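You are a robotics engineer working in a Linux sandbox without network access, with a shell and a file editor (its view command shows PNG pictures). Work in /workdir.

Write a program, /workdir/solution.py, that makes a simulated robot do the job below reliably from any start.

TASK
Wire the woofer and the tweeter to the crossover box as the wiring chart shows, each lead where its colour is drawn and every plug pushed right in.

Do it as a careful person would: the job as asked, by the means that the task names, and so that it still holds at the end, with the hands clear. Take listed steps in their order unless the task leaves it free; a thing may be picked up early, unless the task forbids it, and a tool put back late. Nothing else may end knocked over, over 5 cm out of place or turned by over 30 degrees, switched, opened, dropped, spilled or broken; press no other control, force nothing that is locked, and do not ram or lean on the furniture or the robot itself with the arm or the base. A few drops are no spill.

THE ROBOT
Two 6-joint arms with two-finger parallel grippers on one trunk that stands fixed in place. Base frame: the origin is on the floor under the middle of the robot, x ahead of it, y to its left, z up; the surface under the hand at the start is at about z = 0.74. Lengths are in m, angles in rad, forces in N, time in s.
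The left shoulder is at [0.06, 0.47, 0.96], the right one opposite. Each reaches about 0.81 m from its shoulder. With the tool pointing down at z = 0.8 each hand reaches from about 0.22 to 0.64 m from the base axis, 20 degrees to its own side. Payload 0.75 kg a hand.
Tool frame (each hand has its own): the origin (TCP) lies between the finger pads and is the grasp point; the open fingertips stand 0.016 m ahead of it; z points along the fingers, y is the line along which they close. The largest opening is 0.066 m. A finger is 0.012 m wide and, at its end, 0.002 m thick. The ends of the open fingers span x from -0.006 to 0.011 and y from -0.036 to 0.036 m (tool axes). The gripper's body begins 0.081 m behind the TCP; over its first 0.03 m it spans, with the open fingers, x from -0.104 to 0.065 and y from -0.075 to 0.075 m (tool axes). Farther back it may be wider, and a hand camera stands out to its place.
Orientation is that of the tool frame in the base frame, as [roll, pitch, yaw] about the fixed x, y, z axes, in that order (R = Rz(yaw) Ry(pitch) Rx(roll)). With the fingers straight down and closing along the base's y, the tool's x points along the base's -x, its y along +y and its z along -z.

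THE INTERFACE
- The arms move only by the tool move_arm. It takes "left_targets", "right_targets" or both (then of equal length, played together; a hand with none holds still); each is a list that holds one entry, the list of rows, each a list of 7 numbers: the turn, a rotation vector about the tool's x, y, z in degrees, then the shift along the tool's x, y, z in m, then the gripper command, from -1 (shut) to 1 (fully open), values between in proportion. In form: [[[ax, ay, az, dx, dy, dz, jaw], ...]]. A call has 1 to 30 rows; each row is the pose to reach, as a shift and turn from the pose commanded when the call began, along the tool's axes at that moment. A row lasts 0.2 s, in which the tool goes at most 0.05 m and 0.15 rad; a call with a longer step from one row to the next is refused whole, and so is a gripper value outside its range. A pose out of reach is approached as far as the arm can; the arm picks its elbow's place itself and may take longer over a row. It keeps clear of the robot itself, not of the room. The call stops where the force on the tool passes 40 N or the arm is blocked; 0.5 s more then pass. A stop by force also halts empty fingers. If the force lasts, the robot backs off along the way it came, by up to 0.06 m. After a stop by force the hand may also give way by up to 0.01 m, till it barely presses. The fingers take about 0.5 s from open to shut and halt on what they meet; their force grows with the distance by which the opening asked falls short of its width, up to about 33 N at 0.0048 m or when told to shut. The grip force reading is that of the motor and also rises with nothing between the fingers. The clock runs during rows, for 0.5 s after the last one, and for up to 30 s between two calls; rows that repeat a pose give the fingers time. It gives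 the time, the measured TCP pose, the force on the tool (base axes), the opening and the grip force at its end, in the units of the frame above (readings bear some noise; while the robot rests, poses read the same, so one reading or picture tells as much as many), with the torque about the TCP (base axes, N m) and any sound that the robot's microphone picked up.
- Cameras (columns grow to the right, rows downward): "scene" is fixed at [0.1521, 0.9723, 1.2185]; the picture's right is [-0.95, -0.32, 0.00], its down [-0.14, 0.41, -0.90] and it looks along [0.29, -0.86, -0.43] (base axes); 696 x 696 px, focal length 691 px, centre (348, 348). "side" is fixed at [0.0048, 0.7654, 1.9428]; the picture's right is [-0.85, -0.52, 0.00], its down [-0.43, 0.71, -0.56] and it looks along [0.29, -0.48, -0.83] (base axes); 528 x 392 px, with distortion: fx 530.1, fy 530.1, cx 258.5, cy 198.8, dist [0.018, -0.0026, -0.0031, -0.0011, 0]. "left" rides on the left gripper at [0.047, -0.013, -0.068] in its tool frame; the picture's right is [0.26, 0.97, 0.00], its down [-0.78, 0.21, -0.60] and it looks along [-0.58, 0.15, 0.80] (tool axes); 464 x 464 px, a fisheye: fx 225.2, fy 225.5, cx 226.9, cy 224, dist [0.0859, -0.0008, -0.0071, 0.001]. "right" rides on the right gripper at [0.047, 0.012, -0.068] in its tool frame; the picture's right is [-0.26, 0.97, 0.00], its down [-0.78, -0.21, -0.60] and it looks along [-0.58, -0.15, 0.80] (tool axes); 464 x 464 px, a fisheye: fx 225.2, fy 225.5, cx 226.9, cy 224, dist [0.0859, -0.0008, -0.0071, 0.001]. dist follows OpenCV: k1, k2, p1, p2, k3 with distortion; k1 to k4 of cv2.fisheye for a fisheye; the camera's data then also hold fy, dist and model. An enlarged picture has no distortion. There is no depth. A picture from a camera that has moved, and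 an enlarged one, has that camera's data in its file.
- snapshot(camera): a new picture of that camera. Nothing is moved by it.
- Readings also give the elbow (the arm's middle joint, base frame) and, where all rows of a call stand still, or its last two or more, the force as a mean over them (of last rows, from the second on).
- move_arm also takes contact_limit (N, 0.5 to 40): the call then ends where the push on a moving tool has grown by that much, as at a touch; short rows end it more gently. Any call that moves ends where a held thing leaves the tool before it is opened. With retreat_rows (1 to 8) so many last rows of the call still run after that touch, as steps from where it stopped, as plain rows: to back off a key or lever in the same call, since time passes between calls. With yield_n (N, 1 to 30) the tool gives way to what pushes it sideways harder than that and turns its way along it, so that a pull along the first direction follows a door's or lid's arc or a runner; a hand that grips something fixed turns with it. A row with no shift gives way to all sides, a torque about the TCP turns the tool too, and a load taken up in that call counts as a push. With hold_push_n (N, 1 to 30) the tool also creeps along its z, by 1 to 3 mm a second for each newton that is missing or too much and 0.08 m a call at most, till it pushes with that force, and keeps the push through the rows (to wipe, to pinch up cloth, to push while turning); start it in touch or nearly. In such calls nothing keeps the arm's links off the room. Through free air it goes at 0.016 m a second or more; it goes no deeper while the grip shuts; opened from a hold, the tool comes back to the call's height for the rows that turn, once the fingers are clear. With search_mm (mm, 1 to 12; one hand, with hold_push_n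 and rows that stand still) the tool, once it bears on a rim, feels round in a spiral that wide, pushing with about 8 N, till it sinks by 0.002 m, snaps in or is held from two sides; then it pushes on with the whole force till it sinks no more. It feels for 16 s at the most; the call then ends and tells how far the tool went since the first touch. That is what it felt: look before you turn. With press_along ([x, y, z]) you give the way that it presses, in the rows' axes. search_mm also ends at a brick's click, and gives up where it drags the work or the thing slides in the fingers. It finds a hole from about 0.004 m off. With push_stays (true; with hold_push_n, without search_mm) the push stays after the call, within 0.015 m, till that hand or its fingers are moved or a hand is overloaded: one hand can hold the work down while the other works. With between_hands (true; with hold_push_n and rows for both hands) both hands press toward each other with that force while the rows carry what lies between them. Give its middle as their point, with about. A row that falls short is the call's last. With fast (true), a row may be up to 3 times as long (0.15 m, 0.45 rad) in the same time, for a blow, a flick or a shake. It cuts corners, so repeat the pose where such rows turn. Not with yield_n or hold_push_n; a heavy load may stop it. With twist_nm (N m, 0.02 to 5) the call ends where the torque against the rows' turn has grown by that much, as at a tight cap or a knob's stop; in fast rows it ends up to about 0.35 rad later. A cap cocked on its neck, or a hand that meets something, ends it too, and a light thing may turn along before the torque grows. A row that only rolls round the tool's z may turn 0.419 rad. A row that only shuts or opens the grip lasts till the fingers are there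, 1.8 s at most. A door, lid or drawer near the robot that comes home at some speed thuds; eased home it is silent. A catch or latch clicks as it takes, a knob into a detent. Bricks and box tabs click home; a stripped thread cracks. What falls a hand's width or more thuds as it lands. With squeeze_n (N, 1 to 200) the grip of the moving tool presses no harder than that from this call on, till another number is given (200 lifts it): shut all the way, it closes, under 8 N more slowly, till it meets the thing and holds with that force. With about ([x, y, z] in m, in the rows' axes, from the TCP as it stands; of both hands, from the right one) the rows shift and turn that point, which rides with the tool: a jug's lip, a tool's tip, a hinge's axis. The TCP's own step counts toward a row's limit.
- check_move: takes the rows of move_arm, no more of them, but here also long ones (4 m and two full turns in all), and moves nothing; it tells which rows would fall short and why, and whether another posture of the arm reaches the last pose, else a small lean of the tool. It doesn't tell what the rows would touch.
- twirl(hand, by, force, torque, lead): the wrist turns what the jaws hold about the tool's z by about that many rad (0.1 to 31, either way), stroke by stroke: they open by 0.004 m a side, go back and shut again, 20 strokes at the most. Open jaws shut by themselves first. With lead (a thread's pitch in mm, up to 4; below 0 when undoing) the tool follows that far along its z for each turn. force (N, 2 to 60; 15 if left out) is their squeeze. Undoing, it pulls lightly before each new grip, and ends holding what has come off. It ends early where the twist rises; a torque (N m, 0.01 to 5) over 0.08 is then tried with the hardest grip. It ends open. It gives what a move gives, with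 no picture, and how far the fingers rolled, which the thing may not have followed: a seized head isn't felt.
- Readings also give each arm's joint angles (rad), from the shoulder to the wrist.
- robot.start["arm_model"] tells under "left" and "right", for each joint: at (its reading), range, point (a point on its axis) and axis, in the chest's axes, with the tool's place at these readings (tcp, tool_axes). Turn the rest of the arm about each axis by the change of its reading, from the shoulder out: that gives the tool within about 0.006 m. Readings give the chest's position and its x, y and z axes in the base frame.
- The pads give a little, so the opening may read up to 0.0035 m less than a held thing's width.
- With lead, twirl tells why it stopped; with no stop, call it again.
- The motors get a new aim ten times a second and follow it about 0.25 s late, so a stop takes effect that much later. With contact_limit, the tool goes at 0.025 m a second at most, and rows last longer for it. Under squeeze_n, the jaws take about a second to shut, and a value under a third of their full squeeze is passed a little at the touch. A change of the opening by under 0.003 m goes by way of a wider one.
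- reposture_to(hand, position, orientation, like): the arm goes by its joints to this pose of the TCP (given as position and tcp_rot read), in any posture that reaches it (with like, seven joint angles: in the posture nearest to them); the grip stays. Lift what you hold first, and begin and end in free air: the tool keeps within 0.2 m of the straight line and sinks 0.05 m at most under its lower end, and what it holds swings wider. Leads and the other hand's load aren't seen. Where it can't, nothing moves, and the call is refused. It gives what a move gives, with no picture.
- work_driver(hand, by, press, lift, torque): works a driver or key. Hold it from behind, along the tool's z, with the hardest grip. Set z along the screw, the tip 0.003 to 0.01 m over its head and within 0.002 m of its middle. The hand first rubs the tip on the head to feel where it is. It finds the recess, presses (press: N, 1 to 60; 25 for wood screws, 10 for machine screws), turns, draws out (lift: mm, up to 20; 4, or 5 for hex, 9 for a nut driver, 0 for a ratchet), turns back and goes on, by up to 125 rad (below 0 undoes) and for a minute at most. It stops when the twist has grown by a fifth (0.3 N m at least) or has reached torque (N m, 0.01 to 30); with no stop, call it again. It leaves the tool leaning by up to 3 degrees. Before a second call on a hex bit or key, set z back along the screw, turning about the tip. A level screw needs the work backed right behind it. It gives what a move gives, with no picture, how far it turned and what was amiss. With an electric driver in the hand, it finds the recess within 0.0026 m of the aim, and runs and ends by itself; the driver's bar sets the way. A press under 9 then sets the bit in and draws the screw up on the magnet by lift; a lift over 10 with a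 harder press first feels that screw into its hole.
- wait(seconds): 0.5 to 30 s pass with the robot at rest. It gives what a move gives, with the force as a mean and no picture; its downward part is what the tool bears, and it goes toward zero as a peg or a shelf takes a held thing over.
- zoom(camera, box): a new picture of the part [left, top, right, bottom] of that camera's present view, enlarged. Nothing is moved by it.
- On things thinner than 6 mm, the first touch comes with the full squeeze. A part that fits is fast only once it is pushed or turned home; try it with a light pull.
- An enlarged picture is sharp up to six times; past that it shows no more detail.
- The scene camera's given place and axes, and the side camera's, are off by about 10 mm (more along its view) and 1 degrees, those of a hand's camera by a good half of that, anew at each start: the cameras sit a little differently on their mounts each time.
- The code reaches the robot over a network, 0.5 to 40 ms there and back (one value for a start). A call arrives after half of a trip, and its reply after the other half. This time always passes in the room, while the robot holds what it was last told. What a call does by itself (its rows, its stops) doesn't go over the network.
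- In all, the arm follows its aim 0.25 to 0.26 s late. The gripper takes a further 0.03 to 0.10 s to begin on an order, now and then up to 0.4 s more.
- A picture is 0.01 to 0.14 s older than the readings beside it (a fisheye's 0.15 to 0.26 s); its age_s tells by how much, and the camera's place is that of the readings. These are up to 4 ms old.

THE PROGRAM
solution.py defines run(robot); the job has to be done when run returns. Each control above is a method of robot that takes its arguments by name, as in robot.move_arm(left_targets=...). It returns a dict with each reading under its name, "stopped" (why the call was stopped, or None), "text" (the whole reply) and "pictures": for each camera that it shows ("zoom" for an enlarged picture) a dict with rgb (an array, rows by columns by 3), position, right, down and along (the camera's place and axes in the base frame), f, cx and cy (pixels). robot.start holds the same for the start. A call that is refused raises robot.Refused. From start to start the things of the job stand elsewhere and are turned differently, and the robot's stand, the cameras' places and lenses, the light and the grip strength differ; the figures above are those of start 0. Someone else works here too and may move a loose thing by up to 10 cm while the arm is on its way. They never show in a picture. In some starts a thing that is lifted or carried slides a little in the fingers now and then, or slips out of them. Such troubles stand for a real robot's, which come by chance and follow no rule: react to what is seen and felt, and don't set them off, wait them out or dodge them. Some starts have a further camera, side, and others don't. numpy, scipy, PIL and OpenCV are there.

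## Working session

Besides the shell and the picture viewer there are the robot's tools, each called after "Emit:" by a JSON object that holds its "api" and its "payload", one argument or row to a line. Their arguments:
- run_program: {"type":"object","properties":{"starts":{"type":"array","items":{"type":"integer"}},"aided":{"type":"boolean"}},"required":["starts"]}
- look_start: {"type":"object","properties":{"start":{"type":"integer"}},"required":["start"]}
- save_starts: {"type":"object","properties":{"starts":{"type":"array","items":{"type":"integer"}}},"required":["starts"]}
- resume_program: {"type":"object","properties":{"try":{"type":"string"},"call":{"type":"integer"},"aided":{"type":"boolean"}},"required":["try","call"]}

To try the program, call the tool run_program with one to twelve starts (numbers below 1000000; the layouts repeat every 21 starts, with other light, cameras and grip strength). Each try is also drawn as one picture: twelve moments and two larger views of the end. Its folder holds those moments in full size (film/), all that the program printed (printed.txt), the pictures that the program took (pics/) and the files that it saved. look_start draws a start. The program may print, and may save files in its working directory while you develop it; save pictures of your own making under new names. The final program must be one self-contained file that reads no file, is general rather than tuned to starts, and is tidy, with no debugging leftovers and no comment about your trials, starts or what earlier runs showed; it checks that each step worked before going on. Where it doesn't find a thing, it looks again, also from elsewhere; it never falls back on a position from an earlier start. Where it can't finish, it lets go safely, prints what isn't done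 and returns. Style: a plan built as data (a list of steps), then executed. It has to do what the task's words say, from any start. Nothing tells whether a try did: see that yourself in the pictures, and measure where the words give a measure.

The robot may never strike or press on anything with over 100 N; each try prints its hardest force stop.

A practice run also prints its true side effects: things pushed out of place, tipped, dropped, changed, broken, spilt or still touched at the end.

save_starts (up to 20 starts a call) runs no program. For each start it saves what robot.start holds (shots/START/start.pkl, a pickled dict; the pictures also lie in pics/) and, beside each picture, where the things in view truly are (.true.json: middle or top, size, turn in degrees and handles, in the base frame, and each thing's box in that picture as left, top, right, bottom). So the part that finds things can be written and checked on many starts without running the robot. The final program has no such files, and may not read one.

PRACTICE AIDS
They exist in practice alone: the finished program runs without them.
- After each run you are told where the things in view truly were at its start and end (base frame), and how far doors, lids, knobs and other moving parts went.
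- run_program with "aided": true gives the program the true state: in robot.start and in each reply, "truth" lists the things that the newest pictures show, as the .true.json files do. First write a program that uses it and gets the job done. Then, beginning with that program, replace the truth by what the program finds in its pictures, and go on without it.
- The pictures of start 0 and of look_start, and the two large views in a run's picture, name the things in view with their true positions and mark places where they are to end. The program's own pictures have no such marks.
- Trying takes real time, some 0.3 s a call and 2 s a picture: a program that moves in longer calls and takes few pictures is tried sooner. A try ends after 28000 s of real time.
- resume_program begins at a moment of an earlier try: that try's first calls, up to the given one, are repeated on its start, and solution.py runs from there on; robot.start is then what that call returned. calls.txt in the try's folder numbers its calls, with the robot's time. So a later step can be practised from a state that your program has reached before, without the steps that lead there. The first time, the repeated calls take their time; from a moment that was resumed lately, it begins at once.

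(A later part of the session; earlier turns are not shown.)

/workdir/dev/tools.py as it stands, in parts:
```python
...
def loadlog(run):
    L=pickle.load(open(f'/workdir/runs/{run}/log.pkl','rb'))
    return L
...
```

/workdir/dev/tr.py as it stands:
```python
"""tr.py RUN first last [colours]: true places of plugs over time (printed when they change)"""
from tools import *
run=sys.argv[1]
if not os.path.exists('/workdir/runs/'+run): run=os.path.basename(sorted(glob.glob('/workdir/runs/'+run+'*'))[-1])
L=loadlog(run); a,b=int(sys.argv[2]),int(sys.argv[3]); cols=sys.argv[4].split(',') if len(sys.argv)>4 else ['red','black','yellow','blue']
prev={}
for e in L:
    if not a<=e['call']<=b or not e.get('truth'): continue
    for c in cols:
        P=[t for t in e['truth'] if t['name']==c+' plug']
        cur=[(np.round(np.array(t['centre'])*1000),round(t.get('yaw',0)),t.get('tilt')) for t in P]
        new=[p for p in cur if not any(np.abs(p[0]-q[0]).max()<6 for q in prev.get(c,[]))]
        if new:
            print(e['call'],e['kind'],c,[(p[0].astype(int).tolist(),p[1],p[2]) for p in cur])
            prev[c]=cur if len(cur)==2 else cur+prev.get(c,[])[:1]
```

Emit:
{"api": "run_program", "payload": {
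  "starts": [34,23,27,24,25,28,31,33,35,36,38,39],
  "aided": true
}}

```text
start 34: the program ran to its end; ended at 655 s after 467 calls; force stops 0; side effects: none; picture: runs/016_start34/film.png
truly, at the start (base frame, m): red test lead middle [0.283, 0.229, 0.743]; red plug middle [0.377, 0.295, 0.746], turned -75.0 degrees; red plug middle [0.397, 0.218, 0.746], turned -75.0 degrees; black test lead middle [0.324, 0.026, 0.744]; black plug middle [0.397, 0.115, 0.746], turned -58.0 degrees; black plug middle [0.431, 0.056, 0.746], turned -55.0 degrees; yellow test lead middle [0.341, -0.081, 0.744]; yellow plug middle [0.435, -0.023, 0.746], turned -82.0 degrees; yellow plug middle [0.458, -0.098, 0.746], turned -78.0 degrees; blue test lead middle [0.255, -0.135, 0.742]; blue plug middle [0.357, -0.08, 0.746], turned -78.0 degrees; blue plug middle [0.367, -0.158, 0.746], turned -82.0 degrees; tweeter test box middle [0.575, -0.218, 0.784], turned -90.0 degrees; crossover box middle [0.588, 0.024, 0.782], turned -87.0 degrees; woofer test box middle [0.59, 0.289, 0.784], turned -83.0 degrees
truly, at the end (base frame, m): red test lead middle [0.407, 0.217, 0.76]; red plug middle [0.501, 0.303, 0.78], turned -82.0 degrees; red plug middle [0.498, 0.106, 0.78], turned -85.0 degrees; black test lead middle [0.41, 0.147, 0.756]; black plug middle [0.508, 0.252, 0.78], turned -82.0 degrees; black plug middle [0.502, 0.054, 0.78], turned -86.0 degrees; yellow test lead middle [0.405, -0.132, 0.762]; yellow plug middle [0.508, -0.022, 0.78], turned -85.0 degrees; yellow plug middle [0.489, -0.245, 0.78], turned -90.0 degrees; blue test lead middle [0.396, -0.131, 0.76]; blue plug middle [0.512, -0.073, 0.78], turned -86.0 degrees; blue plug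 middle [0.489, -0.193, 0.78], turned -90.0 degrees; thumb nut middle [0.36, -0.535, 0.747], turned -90.0 degrees; grey coil middle [0.44, -0.525, 0.749], turned -65.0 degrees; thumb nut middle [0.39, -0.61, 0.747], turned -90.0 degrees; cream coil middle [0.535, -0.505, 0.753], turned -105.0 degrees
the yellow plug in HIGH +: the left hand bears on something
the yellow plug in HIGH +: the left hand bears on something
All eight plugs are right in.

start 23: the program ran to its end; ended at 649 s after 431 calls; force stops 0; side effects: none; picture: runs/016_start23/film.png
truly, at the start (base frame, m): red test lead middle [0.401, 0.451, 0.743]; red plug middle [0.506, 0.498, 0.746], turned -87.0 degrees; red plug middle [0.511, 0.418, 0.746], turned -87.0 degrees; black test lead middle [0.336, 0.23, 0.743]; black plug middle [0.451, 0.234, 0.746], turned -109.0 degrees; black plug middle [0.425, 0.158, 0.746], turned -109.0 degrees; yellow test lead middle [0.355, 0.094, 0.743]; yellow plug middle [0.47, 0.098, 0.746], turned -109.0 degrees; yellow plug middle [0.444, 0.022, 0.746], turned -109.0 degrees; blue test lead middle [0.379, -0.035, 0.743]; blue plug middle [0.49, -0.061, 0.746], turned -124.0 degrees; blue plug middle [0.446, -0.128, 0.746], turned -124.0 degrees; woofer test box middle [0.637, 0.381, 0.784], turned -93.0 degrees; crossover box middle [0.65, 0.135, 0.782], turned -90.0 degrees
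truly, at the end (base frame, m): red test lead middle [0.467, 0.328, 0.756]; red plug middle [0.552, 0.411, 0.78], turned -93.0 degrees; red plug middle [0.564, 0.225, 0.78], turned -90.0 degrees; black test lead middle [0.459, 0.264, 0.759]; black plug middle [0.55, 0.359, 0.78], turned -93.0 degrees; black plug middle [0.564, 0.173, 0.78], turned -90.0 degrees; yellow test lead middle [0.468, -0.017, 0.764]; yellow plug middle [0.564, 0.097, 0.78], turned -90.0 degrees; yellow plug middle [0.557, -0.141, 0.78], turned -94.0 degrees; blue test lead middle [0.459, -0.023, 0.757]; blue plug middle [0.564, 0.045, 0.78], turned -90.0 degrees; blue plug middle [0.56, -0.089, 0.78], turned -94.0 degrees; thumb nut middle [0.41, -0.435, 0.747], turned -90.0 degrees; thumb nut middle [0.44, -0.51, 0.747], turned -90.0 degrees; grey coil middle [0.49, -0.425, 0.749], turned -65.0 degrees; thumb nut middle [0.51, -0.51, 0.747], turned -90.0 degrees
the yellow plug in tweeter -: the fingers have missed the yellow plug
All eight plugs are right in.

start 27: the program ran to its end; ended at 2330 s after 1163 calls; force stops 0; side effects: none; picture: runs/016_start27/film.png
truly, at the start (base frame, m): red test lead middle [0.354, 0.295, 0.745]; red plug middle [0.432, 0.381, 0.746], turned -65.0 degrees; red plug middle [0.467, 0.309, 0.746], turned -61.0 degrees; black test lead middle [0.362, 0.241, 0.743]; black plug middle [0.477, 0.236, 0.746], turned -112.0 degrees; black plug middle [0.446, 0.162, 0.746], turned -113.0 degrees; yellow test lead middle [0.366, 0.015, 0.743]; yellow plug middle [0.475, 0.05, 0.746], turned -93.0 degrees; yellow plug middle [0.472, -0.03, 0.746], turned -93.0 degrees; blue test lead middle [0.366, -0.144, 0.743]; blue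 plug middle [0.468, -0.09, 0.746], turned -82.0 degrees; blue plug middle [0.478, -0.169, 0.746], turned -82.0 degrees; woofer test box middle [0.63, 0.389, 0.784], turned -91.0 degrees; crossover box middle [0.65, 0.135, 0.782], turned -90.0 degrees; tweeter test box middle [0.644, -0.13, 0.784], turned -95.0 degrees
truly, at the end (base frame, m): red test lead middle [0.457, 0.317, 0.759]; red plug middle [0.545, 0.416, 0.78], turned -90.0 degrees; red plug middle [0.565, 0.225, 0.78], turned -90.0 degrees; black test lead middle [0.457, 0.265, 0.759]; black plug middle [0.544, 0.364, 0.78], turned -90.0 degrees; black plug middle [0.564, 0.173, 0.78], turned -90.0 degrees; yellow test lead middle [0.497, -0.004, 0.77]; yellow plug middle [0.565, 0.097, 0.78], turned -90.0 degrees; yellow plug middle [0.608, -0.095, 0.837], turned -98.0 degrees; blue test lead middle [0.488, -0.067, 0.819]; blue plug middle [0.565, 0.044, 0.78], turned -89.0 degrees; blue plug middle [0.56, -0.097, 0.78], turned -95.0 degrees; thumb nut middle [0.41, -0.435, 0.747], turned -90.0 degrees; thumb nut middle [0.44, -0.51, 0.747], turned -90.0 degrees; grey coil middle [0.49, -0.425, 0.749], turned -65.0 degrees; thumb nut middle [0.51, -0.51, 0.747], turned -90.0 degrees
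the blue plug in HIGH -: the fingers have missed the blue plug
the yellow plug in tweeter -: the right arm stopped in row 3 (right hand): the held thing left the tool; the commanded pose is now the measured one
the yellow plug in tweeter -: not all yellow plugs are in sight
the yellow plug in tweeter -: not all yellow plugs are in sight
the yellow plug in tweeter -: not all yellow plugs are in sight
the yellow plug in tweeter -: not all yellow plugs are in sight
the yellow plug in tweeter -: not all yellow plugs are in sight
the yellow plug in tweeter -: not all yellow plugs are in sight
the yellow plug in tweeter -: not all yellow plugs are in sight
the yellow plug in tweeter -: not all yellow plugs are in sight
the yellow plug in tweeter -: not all yellow plugs are in sight
the yellow plug in tweeter -: not all yellow plugs are in sight
the yellow plug in tweeter -: not all yellow plugs are in sight
Not done: the plugs for tweeter -

start 24: the program ran to its end; ended at 557 s after 376 calls; force stops 0; side effects: none; picture: runs/016_start24/film.png
truly, at the start (base frame, m): red test lead middle [0.316, 0.106, 0.743]; red plug middle [0.404, 0.18, 0.746], turned -70.0 degrees; red plug middle [0.431, 0.104, 0.746], turned -70.0 degrees; black test lead middle [0.272, -0.023, 0.743]; black plug middle [0.384, -0.003, 0.746], turned -97.0 degrees; black plug middle [0.372, -0.085, 0.747], turned -104.0 degrees; yellow test lead middle [0.32, -0.128, 0.743]; yellow plug middle [0.431, -0.126, 0.746], turned -110.0 degrees; yellow plug middle [0.411, -0.205, 0.746], turned -111.0 degrees; blue test lead middle [0.284, -0.259, 0.743]; blue plug middle [0.398, -0.251, 0.746], turned -106.0 degrees; blue plug middle [0.376, -0.328, 0.746], turned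 -106.0 degrees; woofer test box middle [0.6, 0.185, 0.784], turned -90.0 degrees; crossover box middle [0.588, -0.069, 0.782], turned -89.0 degrees
truly, at the end (base frame, m): red test lead middle [0.41, 0.118, 0.759]; red plug middle [0.514, 0.211, 0.78], turned -90.0 degrees; red plug middle [0.501, 0.02, 0.78], turned -90.0 degrees; black test lead middle [0.41, 0.065, 0.76]; black plug middle [0.514, 0.159, 0.78], turned -90.0 degrees; black plug middle [0.502, -0.032, 0.78], turned -89.0 degrees; yellow test lead middle [0.414, -0.225, 0.763]; yellow plug middle [0.503, -0.108, 0.78], turned -89.0 degrees; yellow plug middle [0.508, -0.347, 0.78], turned -93.0 degrees; blue test lead middle [0.403, -0.238, 0.762]; blue plug middle [0.503, -0.16, 0.78], turned -89.0 degrees; blue plug middle [0.51, -0.295, 0.78], turned -93.0 degrees; new diaphragm middle [0.385, 0.555, 0.748], turned -98.0 degrees; thumb nut middle [0.36, -0.635, 0.747], turned -90.0 degrees; grey coil middle [0.44, -0.625, 0.749], turned -65.0 degrees; reject tray middle [0.525, 0.535, 0.752], turned -90.0 degrees
All eight plugs are right in.

start 25: the program ran to its end; ended at 530 s after 382 calls; force stops 0; side effects: none; picture: runs/016_start25/film.png
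truly, at the start (base frame, m): red test lead middle [0.316, 0.208, 0.743]; red plug middle [0.402, 0.284, 0.746], turned -69.0 degrees; red plug middle [0.431, 0.209, 0.746], turned -69.0 degrees; black test lead middle [0.29, 0.049, 0.743]; black plug middle [0.391, 0.104, 0.746], turned -82.0 degrees; black plug middle [0.403, 0.025, 0.746], turned -82.0 degrees; yellow test lead middle [0.329, -0.106, 0.743]; yellow plug middle [0.408, -0.023, 0.746], turned -64.0 degrees; yellow plug middle [0.443, -0.095, 0.746], turned -64.0 degrees; blue test lead middle [0.294, -0.243, 0.743]; blue plug middle [0.401, -0.204, 0.746], turned -90.0 degrees; blue plug middle [0.401, -0.284, 0.746], turned -90.0 degrees; tweeter test box middle [0.585, -0.221, 0.784], turned -84.0 degrees; crossover box middle [0.583, 0.024, 0.782], turned -88.0 degrees; woofer test box middle [0.577, 0.271, 0.784], turned -90.0 degrees
truly, at the end (base frame, m): red test lead middle [0.396, 0.201, 0.759]; red plug middle [0.49, 0.297, 0.78], turned -90.0 degrees; red plug middle [0.497, 0.109, 0.78], turned -87.0 degrees; black test lead middle [0.396, 0.148, 0.762]; black plug middle [0.491, 0.245, 0.78], turned -89.0 degrees; black plug middle [0.499, 0.058, 0.78], turned -87.0 degrees; yellow test lead middle [0.412, -0.14, 0.764]; yellow plug middle [0.503, -0.018, 0.78], turned -87.0 degrees; yellow plug middle [0.502, -0.256, 0.78], turned -84.0 degrees; blue test lead middle [0.398, -0.14, 0.76]; blue plug middle [0.506, -0.07, 0.78], turned -87.0 degrees; blue plug middle [0.497, -0.204, 0.78], turned -84.0 degrees; thumb nut middle [0.36, -0.535, 0.747], turned -90.0 degrees; grey coil middle [0.44, -0.525, 0.749], turned -65.0 degrees; thumb nut middle [0.39, -0.61, 0.747], turned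 -90.0 degrees; thumb nut middle [0.46, -0.61, 0.747], turned -90.0 degrees
All eight plugs are right in.

start 28: the program ran to its end; ended at 585 s after 409 calls; force stops 0; side effects: none; picture: runs/016_start28/film.png
truly, at the start (base frame, m): red test lead middle [0.333, 0.431, 0.743]; red plug middle [0.448, 0.436, 0.746], turned -108.0 degrees; red plug middle [0.424, 0.36, 0.746], turned -108.0 degrees; black test lead middle [0.308, 0.213, 0.743]; black plug middle [0.423, 0.218, 0.746], turned -108.0 degrees; black plug middle [0.398, 0.142, 0.746], turned -108.0 degrees; yellow test lead middle [0.295, 0.07, 0.743]; yellow plug middle [0.409, 0.082, 0.746], turned -105.0 degrees; yellow plug middle [0.389, 0.005, 0.746], turned -104.0 degrees; blue test lead middle [0.295, -0.148, 0.743]; blue plug middle [0.41, -0.139, 0.746], turned -106.0 degrees; blue plug middle [0.388, -0.216, 0.746], turned -106.0 degrees; tweeter test box middle [0.587, -0.155, 0.784], turned -99.0 degrees; woofer test box middle [0.588, 0.325, 0.784], turned -98.0 degrees; crossover box middle [0.6, 0.085, 0.782], turned -90.0 degrees
truly, at the end (base frame, m): red test lead middle [0.413, 0.272, 0.761]; red plug middle [0.508, 0.362, 0.78], turned -98.0 degrees; red plug middle [0.514, 0.175, 0.78], turned -90.0 degrees; black test lead middle [0.411, 0.218, 0.759]; black plug middle [0.501, 0.31, 0.78], turned -98.0 degrees; black plug middle [0.514, 0.123, 0.78], turned -90.0 degrees; yellow test lead middle [0.411, -0.053, 0.758]; yellow plug middle [0.515, 0.046, 0.78], turned -90.0 degrees; yellow plug middle [0.498, -0.167, 0.78], turned -99.0 degrees; blue test lead middle [0.406, -0.051, 0.761]; blue plug middle [0.515, -0.006, 0.78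], turned -90.0 degrees; blue plug middle [0.506, -0.116, 0.78], turned -99.0 degrees; thumb nut middle [0.36, -0.485, 0.747], turned -90.0 degrees; grey coil middle [0.44, -0.475, 0.749], turned -65.0 degrees; thumb nut middle [0.39, -0.56, 0.747], turned -90.0 degrees; thumb nut middle [0.46, -0.56, 0.747], turned -90.0 degrees
All eight plugs are right in.

start 31: the program ran to its end; ended at 626 s after 455 calls; force stops 0; side effects: none; picture: runs/016_start31/film.png
truly, at the start (base frame, m): red test lead middle [0.24, 0.198, 0.741]; red plug middle [0.35, 0.233, 0.746], turned -93.0 degrees; red plug middle [0.346, 0.153, 0.746], turned -93.0 degrees; black test lead middle [0.303, 0.105, 0.743]; black plug middle [0.424, 0.113, 0.746], turned -116.0 degrees; black plug middle [0.389, 0.041, 0.746], turned -116.0 degrees; yellow test lead middle [0.313, -0.079, 0.743]; yellow plug middle [0.422, -0.042, 0.746], turned -91.0 degrees; yellow plug middle [0.42, -0.122, 0.746], turned -91.0 degrees; blue test lead middle [0.36, -0.209, 0.743]; blue plug middle [0.469, -0.171, 0.746], turned -91.0 degrees; blue plug middle [0.467, -0.251, 0.746], turned -91.0 degrees; tweeter test box middle [0.59, -0.289, 0.784], turned -91.0 degrees; crossover box middle [0.592, -0.027, 0.782], turned -90.0 degrees; woofer test box middle [0.572, 0.217, 0.784], turned -89.0 degrees
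truly, at the end (base frame, m): red test lead middle [0.4, 0.149, 0.762]; red plug middle [0.486, 0.242, 0.78], turned -89.0 degrees; red plug middle [0.514, 0.068, 0.78], turned -92.0 degrees; black test lead middle [0.401, 0.087, 0.76]; black plug middle [0.486, 0.19, 0.78], turned -89.0 degrees; black plug middle [0.512, 0.016, 0.78], turned -92.0 degrees; yellow test lead middle [0.417, -0.186, 0.777]; yellow plug middle [0.51, -0.061, 0.78], turned -91.0 degrees; yellow plug middle [0.505, -0.313, 0.78], turned -92.0 degrees; blue test lead middle [0.405, -0.184, 0.757]; blue plug middle [0.508, -0.112, 0.78], turned -92.0 degrees; blue plug middle [0.506, -0.261, 0.78], turned -91.0 degrees; thumb nut middle [0.36, -0.585, 0.747], turned -90.0 degrees; new diaphragm middle [0.385, 0.605, 0.748], turned -98.0 degrees; grey coil middle [0.44, -0.575, 0.749], turned -65.0 degrees; thumb nut middle [0.39, -0.66, 0.747], turned -90.0 degrees
All eight plugs are right in.

start 33: the program ran to its end; ended at 566 s after 397 calls; force stops 0; side effects: none; picture: runs/016_start33/film.png
truly, at the start (base frame, m): red test lead middle [0.257, 0.286, 0.743]; red plug middle [0.371, 0.278, 0.746], turned -114.0 degrees; red plug middle [0.338, 0.205, 0.746], turned -114.0 degrees; black test lead middle [0.246, 0.054, 0.744]; black plug middle [0.343, 0.114, 0.746], turned -78.0 degrees; black plug middle [0.359, 0.037, 0.746], turned -79.0 degrees; yellow test lead middle [0.256, -0.032, 0.744]; yellow plug middle [0.367, -0.051, 0.746], turned -117.0 degrees; yellow plug middle [0.332, -0.12, 0.746], turned -121.0 degrees; blue test lead middle [0.287, -0.18, 0.743]; blue plug middle [0.401, -0.194, 0.746], turned -117.0 degrees; blue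 plug middle [0.364, -0.265, 0.746], turned -117.0 degrees; tweeter test box middle [0.547, -0.264, 0.784], turned -90.0 degrees; woofer test box middle [0.523, 0.225, 0.784], turned -93.0 degrees; crossover box middle [0.534, -0.027, 0.782], turned -93.0 degrees
truly, at the end (base frame, m): red test lead middle [0.347, 0.162, 0.76]; red plug middle [0.438, 0.255, 0.78], turned -92.0 degrees; red plug middle [0.453, 0.067, 0.78], turned -93.0 degrees; black test lead middle [0.383, 0.064, 0.773]; black plug middle [0.436, 0.203, 0.78], turned -91.0 degrees; black plug middle [0.45, 0.015, 0.78], turned -93.0 degrees; yellow test lead middle [0.373, -0.152, 0.782]; yellow plug middle [0.447, -0.06, 0.78], turned -94.0 degrees; yellow plug middle [0.461, -0.29, 0.78], turned -91.0 degrees; blue test lead middle [0.349, -0.178, 0.759]; blue plug middle [0.444, -0.113, 0.78], turned -93.0 degrees; blue plug middle [0.46, -0.238, 0.78], turned -90.0 degrees; thumb nut middle [0.31, -0.585, 0.747], turned -90.0 degrees; grey coil middle [0.39, -0.575, 0.749], turned -65.0 degrees; new diaphragm middle [0.335, 0.605, 0.748], turned -98.0 degrees; cream coil middle [0.485, -0.555, 0.753], turned -105.0 degrees
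All eight plugs are right in.

start 35: the program ran to its end; ended at 678 s after 456 calls; force stops 0; side effects: none; picture: runs/016_start35/film.png
truly, at the start (base frame, m): red test lead middle [0.32, 0.371, 0.743]; red plug middle [0.435, 0.377, 0.746], turned -107.0 degrees; red plug middle [0.411, 0.301, 0.746], turned -107.0 degrees; black test lead middle [0.361, 0.194, 0.743]; black plug middle [0.468, 0.236, 0.746], turned -89.0 degrees; black plug middle [0.469, 0.156, 0.746], turned -89.0 degrees; yellow test lead middle [0.333, -0.011, 0.743]; yellow plug middle [0.428, 0.056, 0.746], turned -75.0 degrees; yellow plug middle [0.447, -0.024, 0.746], turned -75.0 degrees; blue test lead middle [0.339, -0.076, 0.744]; blue plug middle [0.454, -0.087, 0.746], turned -115.0 degrees; blue plug middle [0.419, -0.159, 0.746], turned -116.0 degrees; woofer test box middle [0.65, 0.335, 0.784], turned -90.0 degrees
truly, at the end (base frame, m): red test lead middle [0.464, 0.271, 0.76]; red plug middle [0.564, 0.361, 0.78], turned -90.0 degrees; red plug middle [0.564, 0.181, 0.78], turned -90.0 degrees; black test lead middle [0.465, 0.219, 0.759]; black plug middle [0.564, 0.309, 0.78], turned -90.0 degrees; black plug middle [0.564, 0.129, 0.78], turned -90.0 degrees; yellow test lead middle [0.466, -0.064, 0.76]; yellow plug middle [0.564, 0.053, 0.78], turned -89.0 degrees; yellow plug middle [0.549, -0.187, 0.78], turned -97.0 degrees; blue test lead middle [0.456, -0.061, 0.761]; blue plug middle [0.565, 0.001, 0.78], turned -90.0 degrees; blue plug middle [0.555, -0.135, 0.78], turned -97.0 degrees; thumb nut middle [0.41, -0.485, 0.747], turned -90.0 degrees; thumb nut middle [0.44, -0.56, 0.747], turned -90.0 degrees; grey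 coil middle [0.49, -0.475, 0.749], turned -65.0 degrees; thumb nut middle [0.51, -0.56, 0.747], turned -90.0 degrees
All eight plugs are right in.

start 36: the program ran to its end; ended at 582 s after 400 calls; force stops 0; side effects: none; picture: runs/016_start36/film.png
truly, at the start (base frame, m): red test lead middle [0.314, 0.176, 0.743]; red plug middle [0.406, 0.244, 0.746], turned -74.0 degrees; red plug middle [0.429, 0.168, 0.746], turned -74.0 degrees; black test lead middle [0.292, -0.039, 0.744]; black plug middle [0.38, 0.038, 0.746], turned -68.0 degrees; black plug middle [0.405, -0.039, 0.746], turned -70.0 degrees; yellow test lead middle [0.328, -0.123, 0.743]; yellow plug middle [0.442, -0.11, 0.746], turned -104.0 degrees; yellow plug middle [0.423, -0.188, 0.746], turned -104.0 degrees; blue test lead middle [0.332, -0.408, 0.743]; blue plug middle [0.427, -0.344, 0.746], turned -76.0 degrees; blue plug middle [0.446, -0.421, 0.746], turned -76.0 degrees; woofer test box middle [0.58, 0.182, 0.784], turned -90.0 degrees; crossover box middle [0.588, -0.054, 0.782], turned -87.0 degrees; tweeter test box middle [0.582, -0.321, 0.784], turned -95.0 degrees
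truly, at the end (base frame, m): red test lead middle [0.397, 0.118, 0.759]; red plug middle [0.494, 0.208, 0.78], turned -90.0 degrees; red plug middle [0.498, 0.032, 0.78], turned -87.0 degrees; black test lead middle [0.397, 0.067, 0.759]; black plug middle [0.493, 0.156, 0.78], turned -90.0 degrees; black plug middle [0.5, -0.02, 0.78], turned -87.0 degrees; yellow test lead middle [0.409, -0.213, 0.764]; yellow plug middle [0.504, -0.096, 0.78], turned -87.0 degrees; yellow plug middle [0.494, -0.339, 0.78], turned -95.0 degrees; blue test lead middle [0.434, -0.18, 0.773]; blue plug middle [0.507, -0.148, 0.78], turned -87.0 degrees; blue plug middle [0.499, -0.287, 0.78], turned -95.0 degrees; new diaphragm middle [0.385, 0.555, 0.748], turned -98.0 degrees; thumb nut middle [0.36, -0.635, 0.747], turned -90.0 degrees; grey coil middle [0.44, -0.625, 0.749], turned -65.0 degrees; reject tray middle [0.525, 0.535, 0.752], turned -90.0 degrees
All eight plugs are right in.

start 38: the program ran to its end; ended at 1403 s after 1004 calls; force stops 1, the hardest at 40 N; side effects: none; picture: runs/016_start38/film.png
truly, at the start (base frame, m): red test lead middle [0.293, 0.222, 0.743]; red plug middle [0.373, 0.304, 0.746], turned -65.0 degrees; red plug middle [0.407, 0.232, 0.746], turned -65.0 degrees; black test lead middle [0.358, 0.101, 0.743]; black plug middle [0.452, 0.166, 0.746], turned -76.0 degrees; black plug middle [0.472, 0.089, 0.746], turned -76.0 degrees; yellow test lead middle [0.317, -0.056, 0.743]; yellow plug middle [0.423, -0.011, 0.746], turned -87.0 degrees; yellow plug middle [0.427, -0.09, 0.746], turned -87.0 degrees; blue test lead middle [0.308, -0.203, 0.743]; blue plug middle [0.422, -0.212, 0.746], turned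 -115.0 degrees; blue plug middle [0.389, -0.285, 0.746], turned -115.0 degrees; woofer test box middle [0.593, 0.276, 0.784], turned -89.0 degrees; crossover box middle [0.6, 0.035, 0.782], turned -90.0 degrees; tweeter test box middle [0.584, -0.221, 0.784], turned -90.0 degrees
truly, at the end (base frame, m): red test lead middle [0.41, 0.21, 0.761]; red plug middle [0.506, 0.3, 0.78], turned -88.0 degrees; red plug middle [0.515, 0.125, 0.78], turned -90.0 degrees; black test lead middle [0.411, 0.157, 0.759]; black plug middle [0.508, 0.248, 0.78], turned -89.0 degrees; black plug middle [0.515, 0.073, 0.78], turned -90.0 degrees; yellow test lead middle [0.42, -0.123, 0.758]; yellow plug middle [0.515, -0.003, 0.78], turned -90.0 degrees; yellow plug middle [0.498, -0.247, 0.78], turned -90.0 degrees; blue test lead middle [0.493, -0.109, 0.782]; blue plug middle [0.512, -0.055, 0.78], turned -90.0 degrees; blue plug middle [0.497, -0.195, 0.78], turned -90.0 degrees; thumb nut middle [0.36, -0.535, 0.747], turned -90.0 degrees; grey coil middle [0.44, -0.525, 0.749], turned -65.0 degrees; thumb nut middle [0.39, -0.61, 0.747], turned -90.0 degrees; thumb nut middle [0.46, -0.61, 0.747], turned -90.0 degrees
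the blue plug in HIGH -: the blue plug is not right in the socket HIGH -
the blue plug in HIGH -: the blue plug has slid too far in the fingers
the blue plug in HIGH -: the blue plug has slid too far in the fingers
the blue plug in HIGH -: the blue plug has slid too far in the fingers
the blue plug in HIGH -: the blue plug has slid too far in the fingers
the blue plug in HIGH -: the blue plug has slid too far in the fingers
the blue plug in HIGH -: the blue plug has slid too far in the fingers
the blue plug in HIGH -: the right arm stopped in row 3 (right hand): the force on the tool passed its limit at 40 N (the readings are from after the stop); the commanded pose is now the measured one
the blue plug in HIGH -: the blue plug is not right in the socket HIGH -
the blue plug in HIGH -: the blue plug is not right in the socket HIGH -
the blue plug in HIGH -: the blue plug is not right in the socket HIGH -
the blue plug in HIGH -: the blue plug is not right in the socket HIGH -
Not done: the plugs for HIGH -

start 39: the program ran to its end; ended at 626 s after 427 calls; force stops 0; side effects: none; picture: runs/016_start39/film.png
truly, at the start (base frame, m): red test lead middle [0.272, 0.303, 0.743]; red plug middle [0.352, 0.385, 0.746], turned -65.0 degrees; red plug middle [0.386, 0.313, 0.746], turned -65.0 degrees; black test lead middle [0.313, 0.108, 0.744]; black plug middle [0.403, 0.182, 0.746], turned -70.0 degrees; black plug middle [0.427, 0.104, 0.746], turned -71.0 degrees; yellow test lead middle [0.361, 0.042, 0.743]; yellow plug middle [0.474, 0.02, 0.746], turned -121.0 degrees; yellow plug middle [0.432, -0.048, 0.746], turned -121.0 degrees; blue test lead middle [0.35, -0.216, 0.743]; blue plug middle [0.463, -0.197, 0.746],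 turned -101.0 degrees; blue plug middle [0.448, -0.275, 0.746], turned -101.0 degrees; woofer test box middle [0.581, 0.32, 0.784], turned -85.0 degrees; tweeter test box middle [0.593, -0.158, 0.784], turned -89.0 degrees; crossover box middle [0.6, 0.085, 0.782], turned -90.0 degrees
truly, at the end (base frame, m): red test lead middle [0.402, 0.249, 0.761]; red plug middle [0.493, 0.338, 0.78], turned -85.0 degrees; red plug middle [0.514, 0.175, 0.78], turned -90.0 degrees; black test lead middle [0.405, 0.2, 0.757]; black plug middle [0.497, 0.287, 0.78], turned -85.0 degrees; black plug middle [0.514, 0.123, 0.78], turned -90.0 degrees; yellow test lead middle [0.422, -0.068, 0.765]; yellow plug middle [0.514, 0.047, 0.78], turned -90.0 degrees; yellow plug middle [0.513, -0.186, 0.78], turned -88.0 degrees; blue test lead middle [0.441, -0.035, 0.776]; blue plug middle [0.515, -0.005, 0.78], turned -90.0 degrees; blue plug middle [0.512, -0.134, 0.78], turned -88.0 degrees; thumb nut middle [0.36, -0.485, 0.747], turned -90.0 degrees; grey coil middle [0.44, -0.475, 0.749], turned -65.0 degrees; thumb nut middle [0.39, -0.56, 0.747], turned -90.0 degrees; thumb nut middle [0.46, -0.56, 0.747], turned -90.0 degrees
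the red plug in LOW +: the left hand bears on something
All eight plugs are right in.
```

```bash
cd /workdir/dev; python3 tl.py 016_start27 300 470; python3 tr.py 016_start27 330 470 yellow,blue | tail -32; python3 tl.py 016_start38 300 620
```

```text
    300 gap 4  1.00 [-0.1 -0.1  0.   4.3  0.2  0.4]
300 t=434 the blue plug in tweeter +
    303 hold right cost 0.25 lean 10 pitch 21 skew 0 op 25 at [ 479. -170.] 8
    319-343 run->[-2.2  0.4  0.4] push n=21 end [26.3  1.  -2.9] F [-18.  -4.   3.] minFx -18 owed 24.0
    348 gap 6  0.98 [-0.2  0.1  0.   7.2  0.1 -0.3]
348 t=498 the blue plug in HIGH -
    353 hold left cost 1.45 lean -20 pitch 31 skew -12 op 25 at [503. -71.] -23
    365 TROUBLE the blue plug in HIGH -: the fingers have missed the blue plug
368 t=533 the blue plug in HIGH -
    371 hold right cost 0.35 lean 0 pitch 26 skew 0 op 25 at [502. -71.] -23
    381 lay [466. -73. 786.] -> [470.  17.]
    388 hold left cost 0.82 lean -20 pitch 31 skew -12 op 25 at [474.  22.] 21
    404-430 run->[-1.6 -0.3  0.3] push n=23 end [28.9 -1.6 -3.9] F [-21.   4.   2.] minFx -21 owed 27.0
    435 gap 5  0.91 [-0.2 -0.1  0.  -9.8  0.2  0.3]
435 t=638 the yellow plug in tweeter -
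    438 hold right cost 0.75 lean 0 pitch 26 skew 24 op 25 at [476. -25.] -35
    452 pair 7  0.54 [ 0.2  0.1 -0.2  0.1 -0.   0. ]
    454 pair 7  0.55 [-0.2 -0.4  0.6  0.1 -0.1  0.2]
    456 pair 7  0.48 [-0.5  0.6  0.1 -0.   0.   0.2]
    457 STOP stopped in row 3 (right hand): the held thing left the tool; the commanded pose is now the measured 
    457 TROUBLE the yellow plug in tweeter -: the right arm stopped in row 3 (right hand): the held thing left the tool; the commanded pose is now the measured one
460 t=682 the yellow plug in tweeter -
t 2330.2
330 send yellow [([565, 97, 780], -90, 91), ([475, -28, 746], -125, 90)]
330 send blue [([501, -74, 746], -111, 90), ([554, -97, 779], -95, 92)]
343 send blue [([502, -73, 746], -113, 90), ([560, -97, 779], -95, 91)]
381 send blue [([466, -75, 786], -113, 90), ([560, -97, 780], -95, 91)]
382 send blue [([472, 17, 776], -90, 90), ([560, -97, 780], -95, 91)]
383 send blue [([472, 18, 750], -90, 90), ([560, -97, 780], -95, 91)]
384 send blue [([474, 24, 747], -73, 88), ([560, -97, 780], -95, 91)]
397 send blue [([439, 21, 787], -83, 88), ([560, -97, 780], -95, 91)]
399 send blue [([512, 46, 857], -90, 91), ([560, -97, 780], -95, 91)]
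400 send blue [([549, 44, 857], -90, 91), ([560, -97, 780], -95, 91)]
402 send blue [([529, 45, 781], -90, 91), ([560, -97, 780], -95, 91)]
405 send blue [([538, 44, 780], -91, 91), ([560, -97, 780], -95, 90)]
407 send blue [([546, 44, 779], -90, 91), ([560, -97, 780], -95, 90)]
410 send blue [([553, 44, 779], -90, 91), ([560, -97, 780], -95, 90)]
414 send blue [([559, 44, 779], -90, 91), ([560, -97, 780], -95, 90)]
429 send blue [([565, 45, 780], -90, 91), ([560, -97, 780], -95, 90)]
448 send yellow [([565, 97, 780], -90, 90), ([437, -28, 786], -101, 92)]
450 send yellow [([565, 97, 780], -90, 90), ([502, -141, 855], -94, 91)]
451 send yellow [([565, 97, 780], -90, 90), ([542, -148, 857], -95, 91)]
453 send yellow [([565, 97, 780], -90, 90), ([542, -149, 874], -95, 91)]
455 send yellow [([565, 97, 780], -90, 90), ([541, -147, 889], -95, 91)]
457 send yellow [([565, 97, 780], -90, 90), ([609, -95, 837], -97, 108)]
    300-316 run->[16.3 -0.4  0.1] push n=15 end [25.6 -2.1 -5.8] F [-23.  14.   6.] minFx -23 owed 28.7
    321 gap 4  0.95 [ -0.3  -0.1   0.1 -10.    0.2   0.2]
321 t=436 the blue plug in tweeter +
    324 hold right cost 0.09 lean 0 pitch 16 skew 0 op 25 at [ 389. -277.] -23
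    340-357 run->[-2.5 -0.1  1.1] push n=14 end [17.9  0.3 -1. ] F [-17.  -4.   8.] minFx -17 owed 14.5
    362 gap 6  1.00 [-0.6  0.1 -0.   2.7  0.1 -0.3]
362 t=489 the blue plug in HIGH -
    364 hold right cost 0.22 lean 10 pitch 21 skew 0 op 25 at [ 426. -201.] -39
    378 hold  blue 0.67 [ 1.1  0.3 -0.4  0.1  4.4 -0.3]
    384-392 run->[-2.2 -0.5  0.1] push n=5 end [ 3.4  2.  -2.3] F [ 4.  9. -3.] minFx -4 owed 7.0
    398 hold  blue 0.60 [ 2.3 -0.3  0.6 -1.  -0.4 -1.3]
    399-422 run->[-3.  -1.1  1.6] push n=20 end [ 29.9   6.7 -17.5] F [-9. -0. -3.] minFx -11 owed 17.0
    427 gap 5  0.00 [0. 0. 0. 0. 0. 0.]
    427 TROUBLE the blue plug in HIGH -: the blue plug is not right in the socket HIGH -
429 t=576 the blue plug in HIGH -
    451 hold right cost 0.22 lean 10 pitch 21 skew 0 op 25 at [502. -74.] 31
    466 TROUBLE the blue plug in HIGH -: the blue plug has slid too far in the fingers
    468 lay [439. -53. 781.] -> [438. -53.]
474 t=667 the blue plug in HIGH -
    476 hold right cost 0.22 lean 10 pitch 21 skew 0 op 25 at [443. -56.] 15
    496-505 run->[-2.8 -0.3  0.5] push n=6 end [ 6.5  1.  -1.9] F [-7. -3.  2.] minFx -7 owed 5.7
    512-519 run->[-2.2  0.9  2.2] push n=4 end [1.3 0.8 0.4] F [ 6.  9. -6.] minFx -2 owed 6.6
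    525 TROUBLE the blue plug in HIGH -: the blue plug has slid too far in the fingers
    527 lay [439. -53. 777.] -> [438. -53.]
533 t=744 the blue plug in HIGH -
    535 hold right cost 0.22 lean 10 pitch 21 skew 0 op 25 at [444. -55.] 17
    554 TROUBLE the blue plug in HIGH -: the blue plug has slid too far in the fingers
    556 lay [440. -53. 782.] -> [439. -53.]
562 t=789 the yellow plug in tweeter -
    564 hold right cost 0.09 lean 0 pitch 16 skew 0 op 25 at [425. -98.] -30
    582-598 run->[-2.   0.5  0.7] push n=13 end [18.5  0.3 -0.9] F [-14.  -2.   6.] minFx -14 owed 12.0
    603 gap 7  0.93 [-0.1  0.1 -0.   0.4  0.  -0.3]
603 t=838 a look at tweeter
    605 gap 6  0.98 [-0.7  0.2  0.1 -0.9  0.2  0.1]
    605 gap 7  1.00 [-0.1  0.2 -0.1  3.3  0.  -0.5]
605 t=841 a look at HIGH
    608 gap 4  0.97 [ -0.2   0.    0.1 -23.8   0.2   0.1]
    608 gap 5  0.00 [0. 0. 0. 0. 0. 0.]
608 t=850 a look at LOW
    610 gap 2  0.97 [-0.1  0.2  0.1 -3.1  0.1 -0.1]
    610 gap 3  0.87 [ 0.1  0.2  0.  -8.8  0.  -0.1]
610 t=853 a look at woofer
    612 gap 0  0.97 [-0.1 -0.  -0.  -3.8  0.1  0.3]
    612 gap 1  0.87 [ -0.2  -0.    0.  -16.9   0.1  -0.4]
612 t=856 the red plug in woofer +
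612 t=856 the black plug in LOW -
612 t=856 the red plug in LOW +
612 t=856 the black plug in woofer -
612 t=856 the yellow plug in HIGH +
612 t=856 the blue plug in tweeter +
612 t=856 the blue plug in HIGH -
    615 hold right cost 0.22 lean 10 pitch 21 skew 0 op 25 at [449. -57.] 21
t 1403.1
```

```bash
cd /workdir/dev; python3 show.py 016_start27 353,361,364,438,445,449,452,454,456 5 380; cp ../tmp/m.jpg ../tmp/a.jpg; python3 show.py 016_start38 364,375,378,380,383,395,398,427,451,463,466,476,495,511,535 5 380; python3 - <<'EOF'
from PIL import Image
a=Image.open('/workdir/tmp/a.jpg'); b=Image.open('/workdir/tmp/m.jpg')
c=Image.new('RGB',(max(a.width,b.width),a.height+b.height)); c.paste(a,(0,0)); c.paste(b,(0,a.height)); c.save('/workdir/tmp/m.jpg',quality=88)
EOF
python3 tl.py 016_start38 378 427 full
```

```text
6 pictures
12 pictures
    378 hold  blue 0.67 [ 1.1  0.3 -0.4  0.1  4.4 -0.3]
    381 pair 5  0.81 [ 0.5 -0.1 -0.7 -0.   0.1 -0.1]
    383 hold  blue 0.73 [ 4.2  0.2  0.  -0.8  0.5 -0.2]
      384 run [-13.4   0.8   1.6] [0.3 0.4 1.6] 0
      385 run [-8.8  1.3  1.3] [-3.9 -4.3  1.7] 0
      386 run [-4.8 -0.8  0.6] [-4.2 -4.9  1.2] 0
      387 run [-2.2 -0.5  0.1] [-4.4 -4.9  1.1] 0
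      388 push [-0.6 -1.   0.1] [0.5 0.7 0.2] 0.9
      389 push [1.7 0.3 1.7] [-0.3  0.  -0.2] 1.1
      390 push [3.  1.  0.9] [-3.3 -0.8  0.8] 2.3
      391 push [ 3.4  2.3 -1.3] [-4.3 -1.7  0.8] 4.4
      392 push [ 3.4  2.  -2.3] [ 3.8  8.7 -2.9] 7.0
    396 pair 5  0.80 [-0.1  0.2  0.2  0.   0.   0. ]
    398 hold  blue 0.60 [ 2.3 -0.3  0.6 -1.  -0.4 -1.3]
      399 run [-14.7   0.    1.9] [-3.5 -4.2  1.4] 0
      400 run [-8.7  0.1  1.9] [-4.2 -4.8  1.3] 0
      401 run [-5.   0.1  2.1] [-4.5 -4.6  1.4] 0
      402 run [-3.  -1.1  1.6] [-3.7 -4.5  1.5] 0
      403 push [-0.4  0.2  2.1] [-0.3 -0.1 -0.1] -0.2
      404 push [2.3 0.5 2.3] [-0.5 -0.1 -0.1] -0.4
      405 push [5.7 0.5 3.3] [-0.4  0.3 -0.2] -1.2
      406 push [5.9 0.6 3. ] [-2.  -0.3  1.1] 1.1
      407 push [6.  1.4 0.7] [-4.5 -1.6  0.7] 3.4
      408 push [ 7.   1.9 -1.6] [-5.8 -0.9 -0.1] 4.9
      409 push [ 7.5  2.8 -3.4] [-1.7  3.3 -0.2] 6.9
      410 push [ 8.6  3.2 -5.1] [-6.3 -1.5 -0.2] 8.4
      411 push [ 9.1  3.3 -7. ] [-7.5 -0.7 -0.6] 10.4
      412 push [ 9.8  3.6 -8. ] [-8.1 -0.5 -2.4] 12.2
      413 push [10.9  4.6 -9.4] [-9.4 -1.7 -1.4] 13.6
      414 push [ 11.7   4.9 -10.7] [-9.2 -0.2 -1.9] 15.3
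      415 push [ 12.5   5.  -12.2] [-10.   -0.8  -2.6] 17.0
      416 push [ 14.5   5.3 -14.9] [-10.3  -1.1  -3.4] 17.5
      417 push [ 17.3   6.5 -17.3] [-8.8  1.3 -4.3] 17.1
      418 push [ 18.5   6.3 -18.4] [-11.   -0.8  -3.8] 18.5
      419 push [ 19.9   6.2 -19.7] [-10.9  -0.8  -4. ] 19.5
      420 push [ 22.1   7.  -20.3] [-9.8  0.6 -4.2] 19.9
      421 push [ 24.6   6.8 -20. ] [-10.4  -0.3  -4. ] 19.8
      422 push [ 29.9   6.7 -17.5] [-9.3 -0.1 -3.3] 17.0
    427 pair 5  0.91 [ 0.1 -0.4 -0.3 -0.   0.1 -0. ]
    427 gap 5  0.00 [0. 0. 0. 0. 0. 0.]
    427 TROUBLE the blue plug in HIGH -: the blue plug is not right in the socket HIGH -
t 1403.1
```

View /workdir/tmp/m.jpg

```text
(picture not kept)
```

```bash
cd /workdir/dev; python3 - <<'EOF'
from tools import *
for run,a,b in (('016_start38',250,1100),):
    L=loadlog(run)
    for e in L:
        if a<=e['call']<=b and e['kind']=='fit' and e['what']=='hold':
            H=e['held']; print(e['call'],e['colour'],f"{e['share']:.2f}",(H[:3,3]*1000).round(1),'pitch',round(np.degrees(np.arctan2(H[2,0],-H[0,0])),1))
        if a<=e['call']<=b and e['kind']=='trouble': print(e['call'],e['text'][-50:])
print()
rows=[]
for run in sorted(os.listdir('../runs')):
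    if run[:3] in('015','016'):
        L=loadlog(run)
        for e in L:
            if e['kind']=='fit' and e['what']=='pair': rows.append((run,e['call'],e['share'],e['score'],e['fits'][0][2].sum(),np.linalg.norm(e['change'][:3])*1000))
A=np.array([r[2:] for r in rows]); print(len(A)); print(np.percentile(A,[1,5,25,50,75,95,99],axis=0))
for r in rows:
    if r[2]<0.65 or r[3]<0.45 or r[5]>4: print(r[0],r[1],np.round(r[2:],2))
EOF
python3 tl.py 016_start38 612 1100 | grep -v "t=" | head -50
```

```text
250 yellow 1.00 [ 3.8 -0.  13. ] pitch 15.2
263 yellow 1.00 [ 3.8 -0.  13. ] pitch 15.4
334 blue 1.00 [ 1.   0.  11.5] pitch 16.1
339 blue 1.00 [ 1.2  0.1 11.2] pitch 16.4
378 blue 0.67 [-7.3  0.3 16. ] pitch 27.0
383 blue 0.73 [-11.1   0.2  17.9] pitch 27.4
398 blue 0.60 [-13.4  -0.3  18.4] pitch 27.1
427 -: the blue plug is not right in the socket HIGH -
461 blue 0.80 [ 0.  -0.   9.1] pitch 7.1
466 blue 0.95 [ 0.  -0.   9.1] pitch 7.3
466 H -: the blue plug has slid too far in the fingers
490 blue 0.89 [-1.7  0.1  9.6] pitch 9.8
495 blue 0.96 [-1.7  0.1  9.8] pitch 9.0
511 blue 0.90 [-1.5  0.1  9. ] pitch 7.6
525 blue 0.97 [-1.6  0.1  9.3] pitch 6.6
525 H -: the blue plug has slid too far in the fingers
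549 blue 0.91 [-1.  -0.1 10.6] pitch 6.5
554 blue 0.86 [-0.9  0.  10.5] pitch 6.1
554 H -: the blue plug has slid too far in the fingers
576 yellow 0.84 [ 1.5 -0.1 12. ] pitch 16.4
581 yellow 0.91 [ 1.7  0.  11.5] pitch 16.6
627 blue 0.88 [-0.6  0.   7.8] pitch 7.3
632 blue 0.77 [-0.5  0.   7.7] pitch 8.0
632 H -: the blue plug has slid too far in the fingers
652 blue 0.86 [ 1.3 -0.   9.6] pitch 9.9
657 blue 0.93 [1.3 0.  9.6] pitch 9.7
657 H -: the blue plug has slid too far in the fingers
679 blue 0.82 [0.6 0.1 8.2] pitch 9.0
684 blue 0.87 [0.6 0.1 8.3] pitch 8.9
684 H -: the blue plug has slid too far in the fingers
704 blue 0.90 [ 2.1  0.1 10.3] pitch 10.5
709 blue 0.89 [ 1.9  0.1 10.7] pitch 10.1
736  stop); the commanded pose is now the measured one
806 -: the blue plug is not right in the socket HIGH -
869 -: the blue plug is not right in the socket HIGH -
931 -: the blue plug is not right in the socket HIGH -
991 -: the blue plug is not right in the socket HIGH -

463
[[  0.23   0.2   14.62   0.11]
 [  0.78   0.69  35.1    0.18]
 [  0.95   0.98  64.     0.34]
 [  0.97   1.    72.     0.52]
 [  0.99   1.    92.     1.  ]
 [  1.     1.   117.     2.33]
 [  1.     1.   128.38  64.77]]
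015_start23 449 [ 1.    0.38 16.    1.86]
015_start23 451 [  0.38   0.33  23.   132.37]
015_start23 460 [ 0.19  0.19 23.   30.85]
015_start23 462 [ 0.15  0.2  14.   64.91]
015_start23 473 [ 0.88  0.3  15.    1.08]
015_start23 482 [ 1.    0.44 25.    1.36]
015_start23 484 [ 0.94  0.3  15.    1.22]
015_start23 576 [ 1.    0.32 14.    2.19]
015_start23 578 [  0.43   0.31  23.   141.11]
015_start23 587 [ 0.13  0.2   6.   31.01]
015_start23 589 [ 0.22  0.2  19.   64.68]
015_start23 598 [ 0.68  0.41 13.    1.89]
015_start23 600 [0.26 0.35 9.   0.35]
015_start23 720 [ 1.    0.41 21.    1.31]
015_start23 722 [  0.43   0.31  26.   142.87]
015_start23 731 [ 0.16  0.18 19.   32.25]
015_start23 733 [ 0.24  0.19 22.   66.78]
015_start27 590 [ 0.7   0.68 45.    4.35]
015_start29 379 [ 0.84  0.78 82.    9.55]
016_start25 254 [ 0.97  1.   89.    5.3 ]
016_start27 452 [ 0.54  0.56 52.    0.28]
016_start27 454 [ 0.55  0.5  47.    0.75]
016_start27 456 [ 0.48  0.42 30.    0.73]
016_start31 316 [ 0.92  0.9  71.    7.71]
016_start34 343 [ 0.91  0.98 83.    5.12]
016_start39 416 [ 0.97  1.   67.    5.34]
    612 gap 0  0.97 [-0.1 -0.  -0.  -3.8  0.1  0.3]
    612 gap 1  0.87 [ -0.2  -0.    0.  -16.9   0.1  -0.4]
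    615 hold right cost 0.22 lean 10 pitch 21 skew 0 op 25 at [449. -57.] 21
    632 TROUBLE the blue plug in HIGH -: the blue plug has slid too far in the fingers
    634 lay [438. -52. 783.] -> [439. -82.]
    642 hold right cost 0.22 lean 10 pitch 21 skew 0 op 25 at [441. -73.] 39
    657 TROUBLE the blue plug in HIGH -: the blue plug has slid too far in the fingers
    659 lay [439. -51. 780.] -> [439. -81.]
    667 hold right cost 0.22 lean 10 pitch 21 skew 0 op 25 at [438. -71.] 35
    684 TROUBLE the blue plug in HIGH -: the blue plug has slid too far in the fingers
    686 lay [440. -50. 783.] -> [438. -80.]
    694 hold right cost 0.22 lean 10 pitch 21 skew 0 op 25 at [440. -73.] 39
    710-734 run->[-2.8  0.2 -0.1] push n=21 end [18.5  1.8 -5.1] F [-26. -11.   7.] minFx -26 owed 31.3
    735 STOP stopped in row 3 (right hand): the force on the tool passed its limit at 40 N (the readings are from
    736 TROUBLE the blue plug in HIGH -: the right arm stopped in row 3 (right hand): the force on the tool passed its limit at 40 N (the readings are from after the 
    741 gap 6  0.98 [-0.7  0.3  0.1 -2.5  0.2 -0.2]
    741 gap 7  0.98 [ 0.1  0.2 -0.1  4.6 -0.1 -0.7]
    744 gap 4  0.98 [ -0.3  -0.1   0.1 -23.6   0.1   0.3]
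    744 gap 5  0.97 [-5.1 -0.2  0.2 16.2  0.1  0.5]
    746 gap 2  0.98 [-0.2  0.2  0.1 -2.7  0.1  0.1]
    746 gap 3  0.90 [ 0.1  0.2  0.1 -7.2  0.1  0.1]
    748 gap 0  0.97 [-0.1 -0.   0.  -4.1 -0.   0.4]
    748 gap 1  0.94 [-0.  -0.   0.  -1.   0.1 -0.3]
    751 gap 5  0.91 [-5.  -0.3  0.   0.9  0.2  0.7]
    754-776 run->[12.7  0.8 -0.2] push n=19 end [24.2  1.6 -5.2] F [-28. -10.   5.] minFx -28 owed 36.4
    781 gap 5  0.89 [-2.8 -0.1  0.  13.6  0.3  0.4]
    784-801 run->[14.2  0.4  0.6] push n=14 end [20.8  2.9 -4. ] F [-26. -12.   6.] minFx -26 owed 29.4
    806 gap 5  0.92 [-3.  -0.2  0.  -1.8  0.3  0.4]
    806 TROUBLE the blue plug in HIGH -: the blue plug is not right in the socket HIGH -
    810 gap 5  0.95 [-2.8 -0.2 -0.  -3.1  0.2  0.3]
    813-834 run->[15.1 -0.6 -0.3] push n=18 end [22.6  1.5 -4. ] F [-26.  -8.   5.] minFx -26 owed 37.4
    839 gap 5  0.94 [-2.9 -0.1 -0.  -1.9  0.3  0.2]
    842-864 run->[15.   0.6 -0. ] push n=19 end [26.5  1.5 -5.9] F [-28.  -9.   4.] minFx -28 owed 36.0
    869 gap 5  0.92 [-2.9 -0.2 -0.  -1.   0.2  0.5]
    869 TROUBLE the blue plug in HIGH -: the blue plug is not right in the socket HIGH -
    873 gap 5  0.94 [-2.9 -0.2 -0.  -1.   0.1  0.5]
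    876-896 run->[14.7  1.2 -1. ] push n=17 end [25.6  2.1 -7.1] F [-26. -10.   5.] minFx -26 owed 32.1
    901 gap 5  0.95 [-2.9 -0.2 -0.   0.4  0.2  0.6]
    904-926 run->[14.8 -0.   0.6] push n=19 end [26.   1.6 -4.5] F [-28. -10.   4.] minFx -28 owed 36.4
    931 gap 5  0.96 [-2.8 -0.2  0.  -0.5  0.3  0.4]
    931 TROUBLE the blue plug in HIGH -: the blue plug is not right in the socket HIGH -
    935 gap 5  0.93 [-2.9 -0.1 -0.  -0.7  0.3  0.4]
    938-955 run->[15.  -0.2 -0. ] push n=14 end [22.   1.8 -5.6] F [-26. -11.   6.] minFx -26 owed 28.3
    960 gap 5  0.98 [-2.9 -0.1 -0.  -2.1  0.3  0.3]
    963-986 run->[14.2  0.  -0.3] push n=20 end [26.3  1.3 -5.6] F [-24.  -6.   4.] minFx -25 owed 38.7
    991 gap 5  0.95 [-2.8 -0.1 -0.  -0.3  0.3  0.5]
    991 TROUBLE the blue plug in HIGH -: the blue plug is not right in the socket HIGH -
    995 gap 6  0.98 [-0.7  0.4  0.1 -3.7  0.2 -0.2]
    995 gap 7  0.97 [ 0.1  0.2 -0.1  4.5 -0.  -0.7]
    998 gap 4  0.97 [ -0.3  -0.1   0.1 -23.7   0.    0.4]
```

```bash
cd /workdir/dev; python3 show.py 016_start38 615,627,642,652,694,709,744,751,991,998 5 380
```

```text
10 pictures
```

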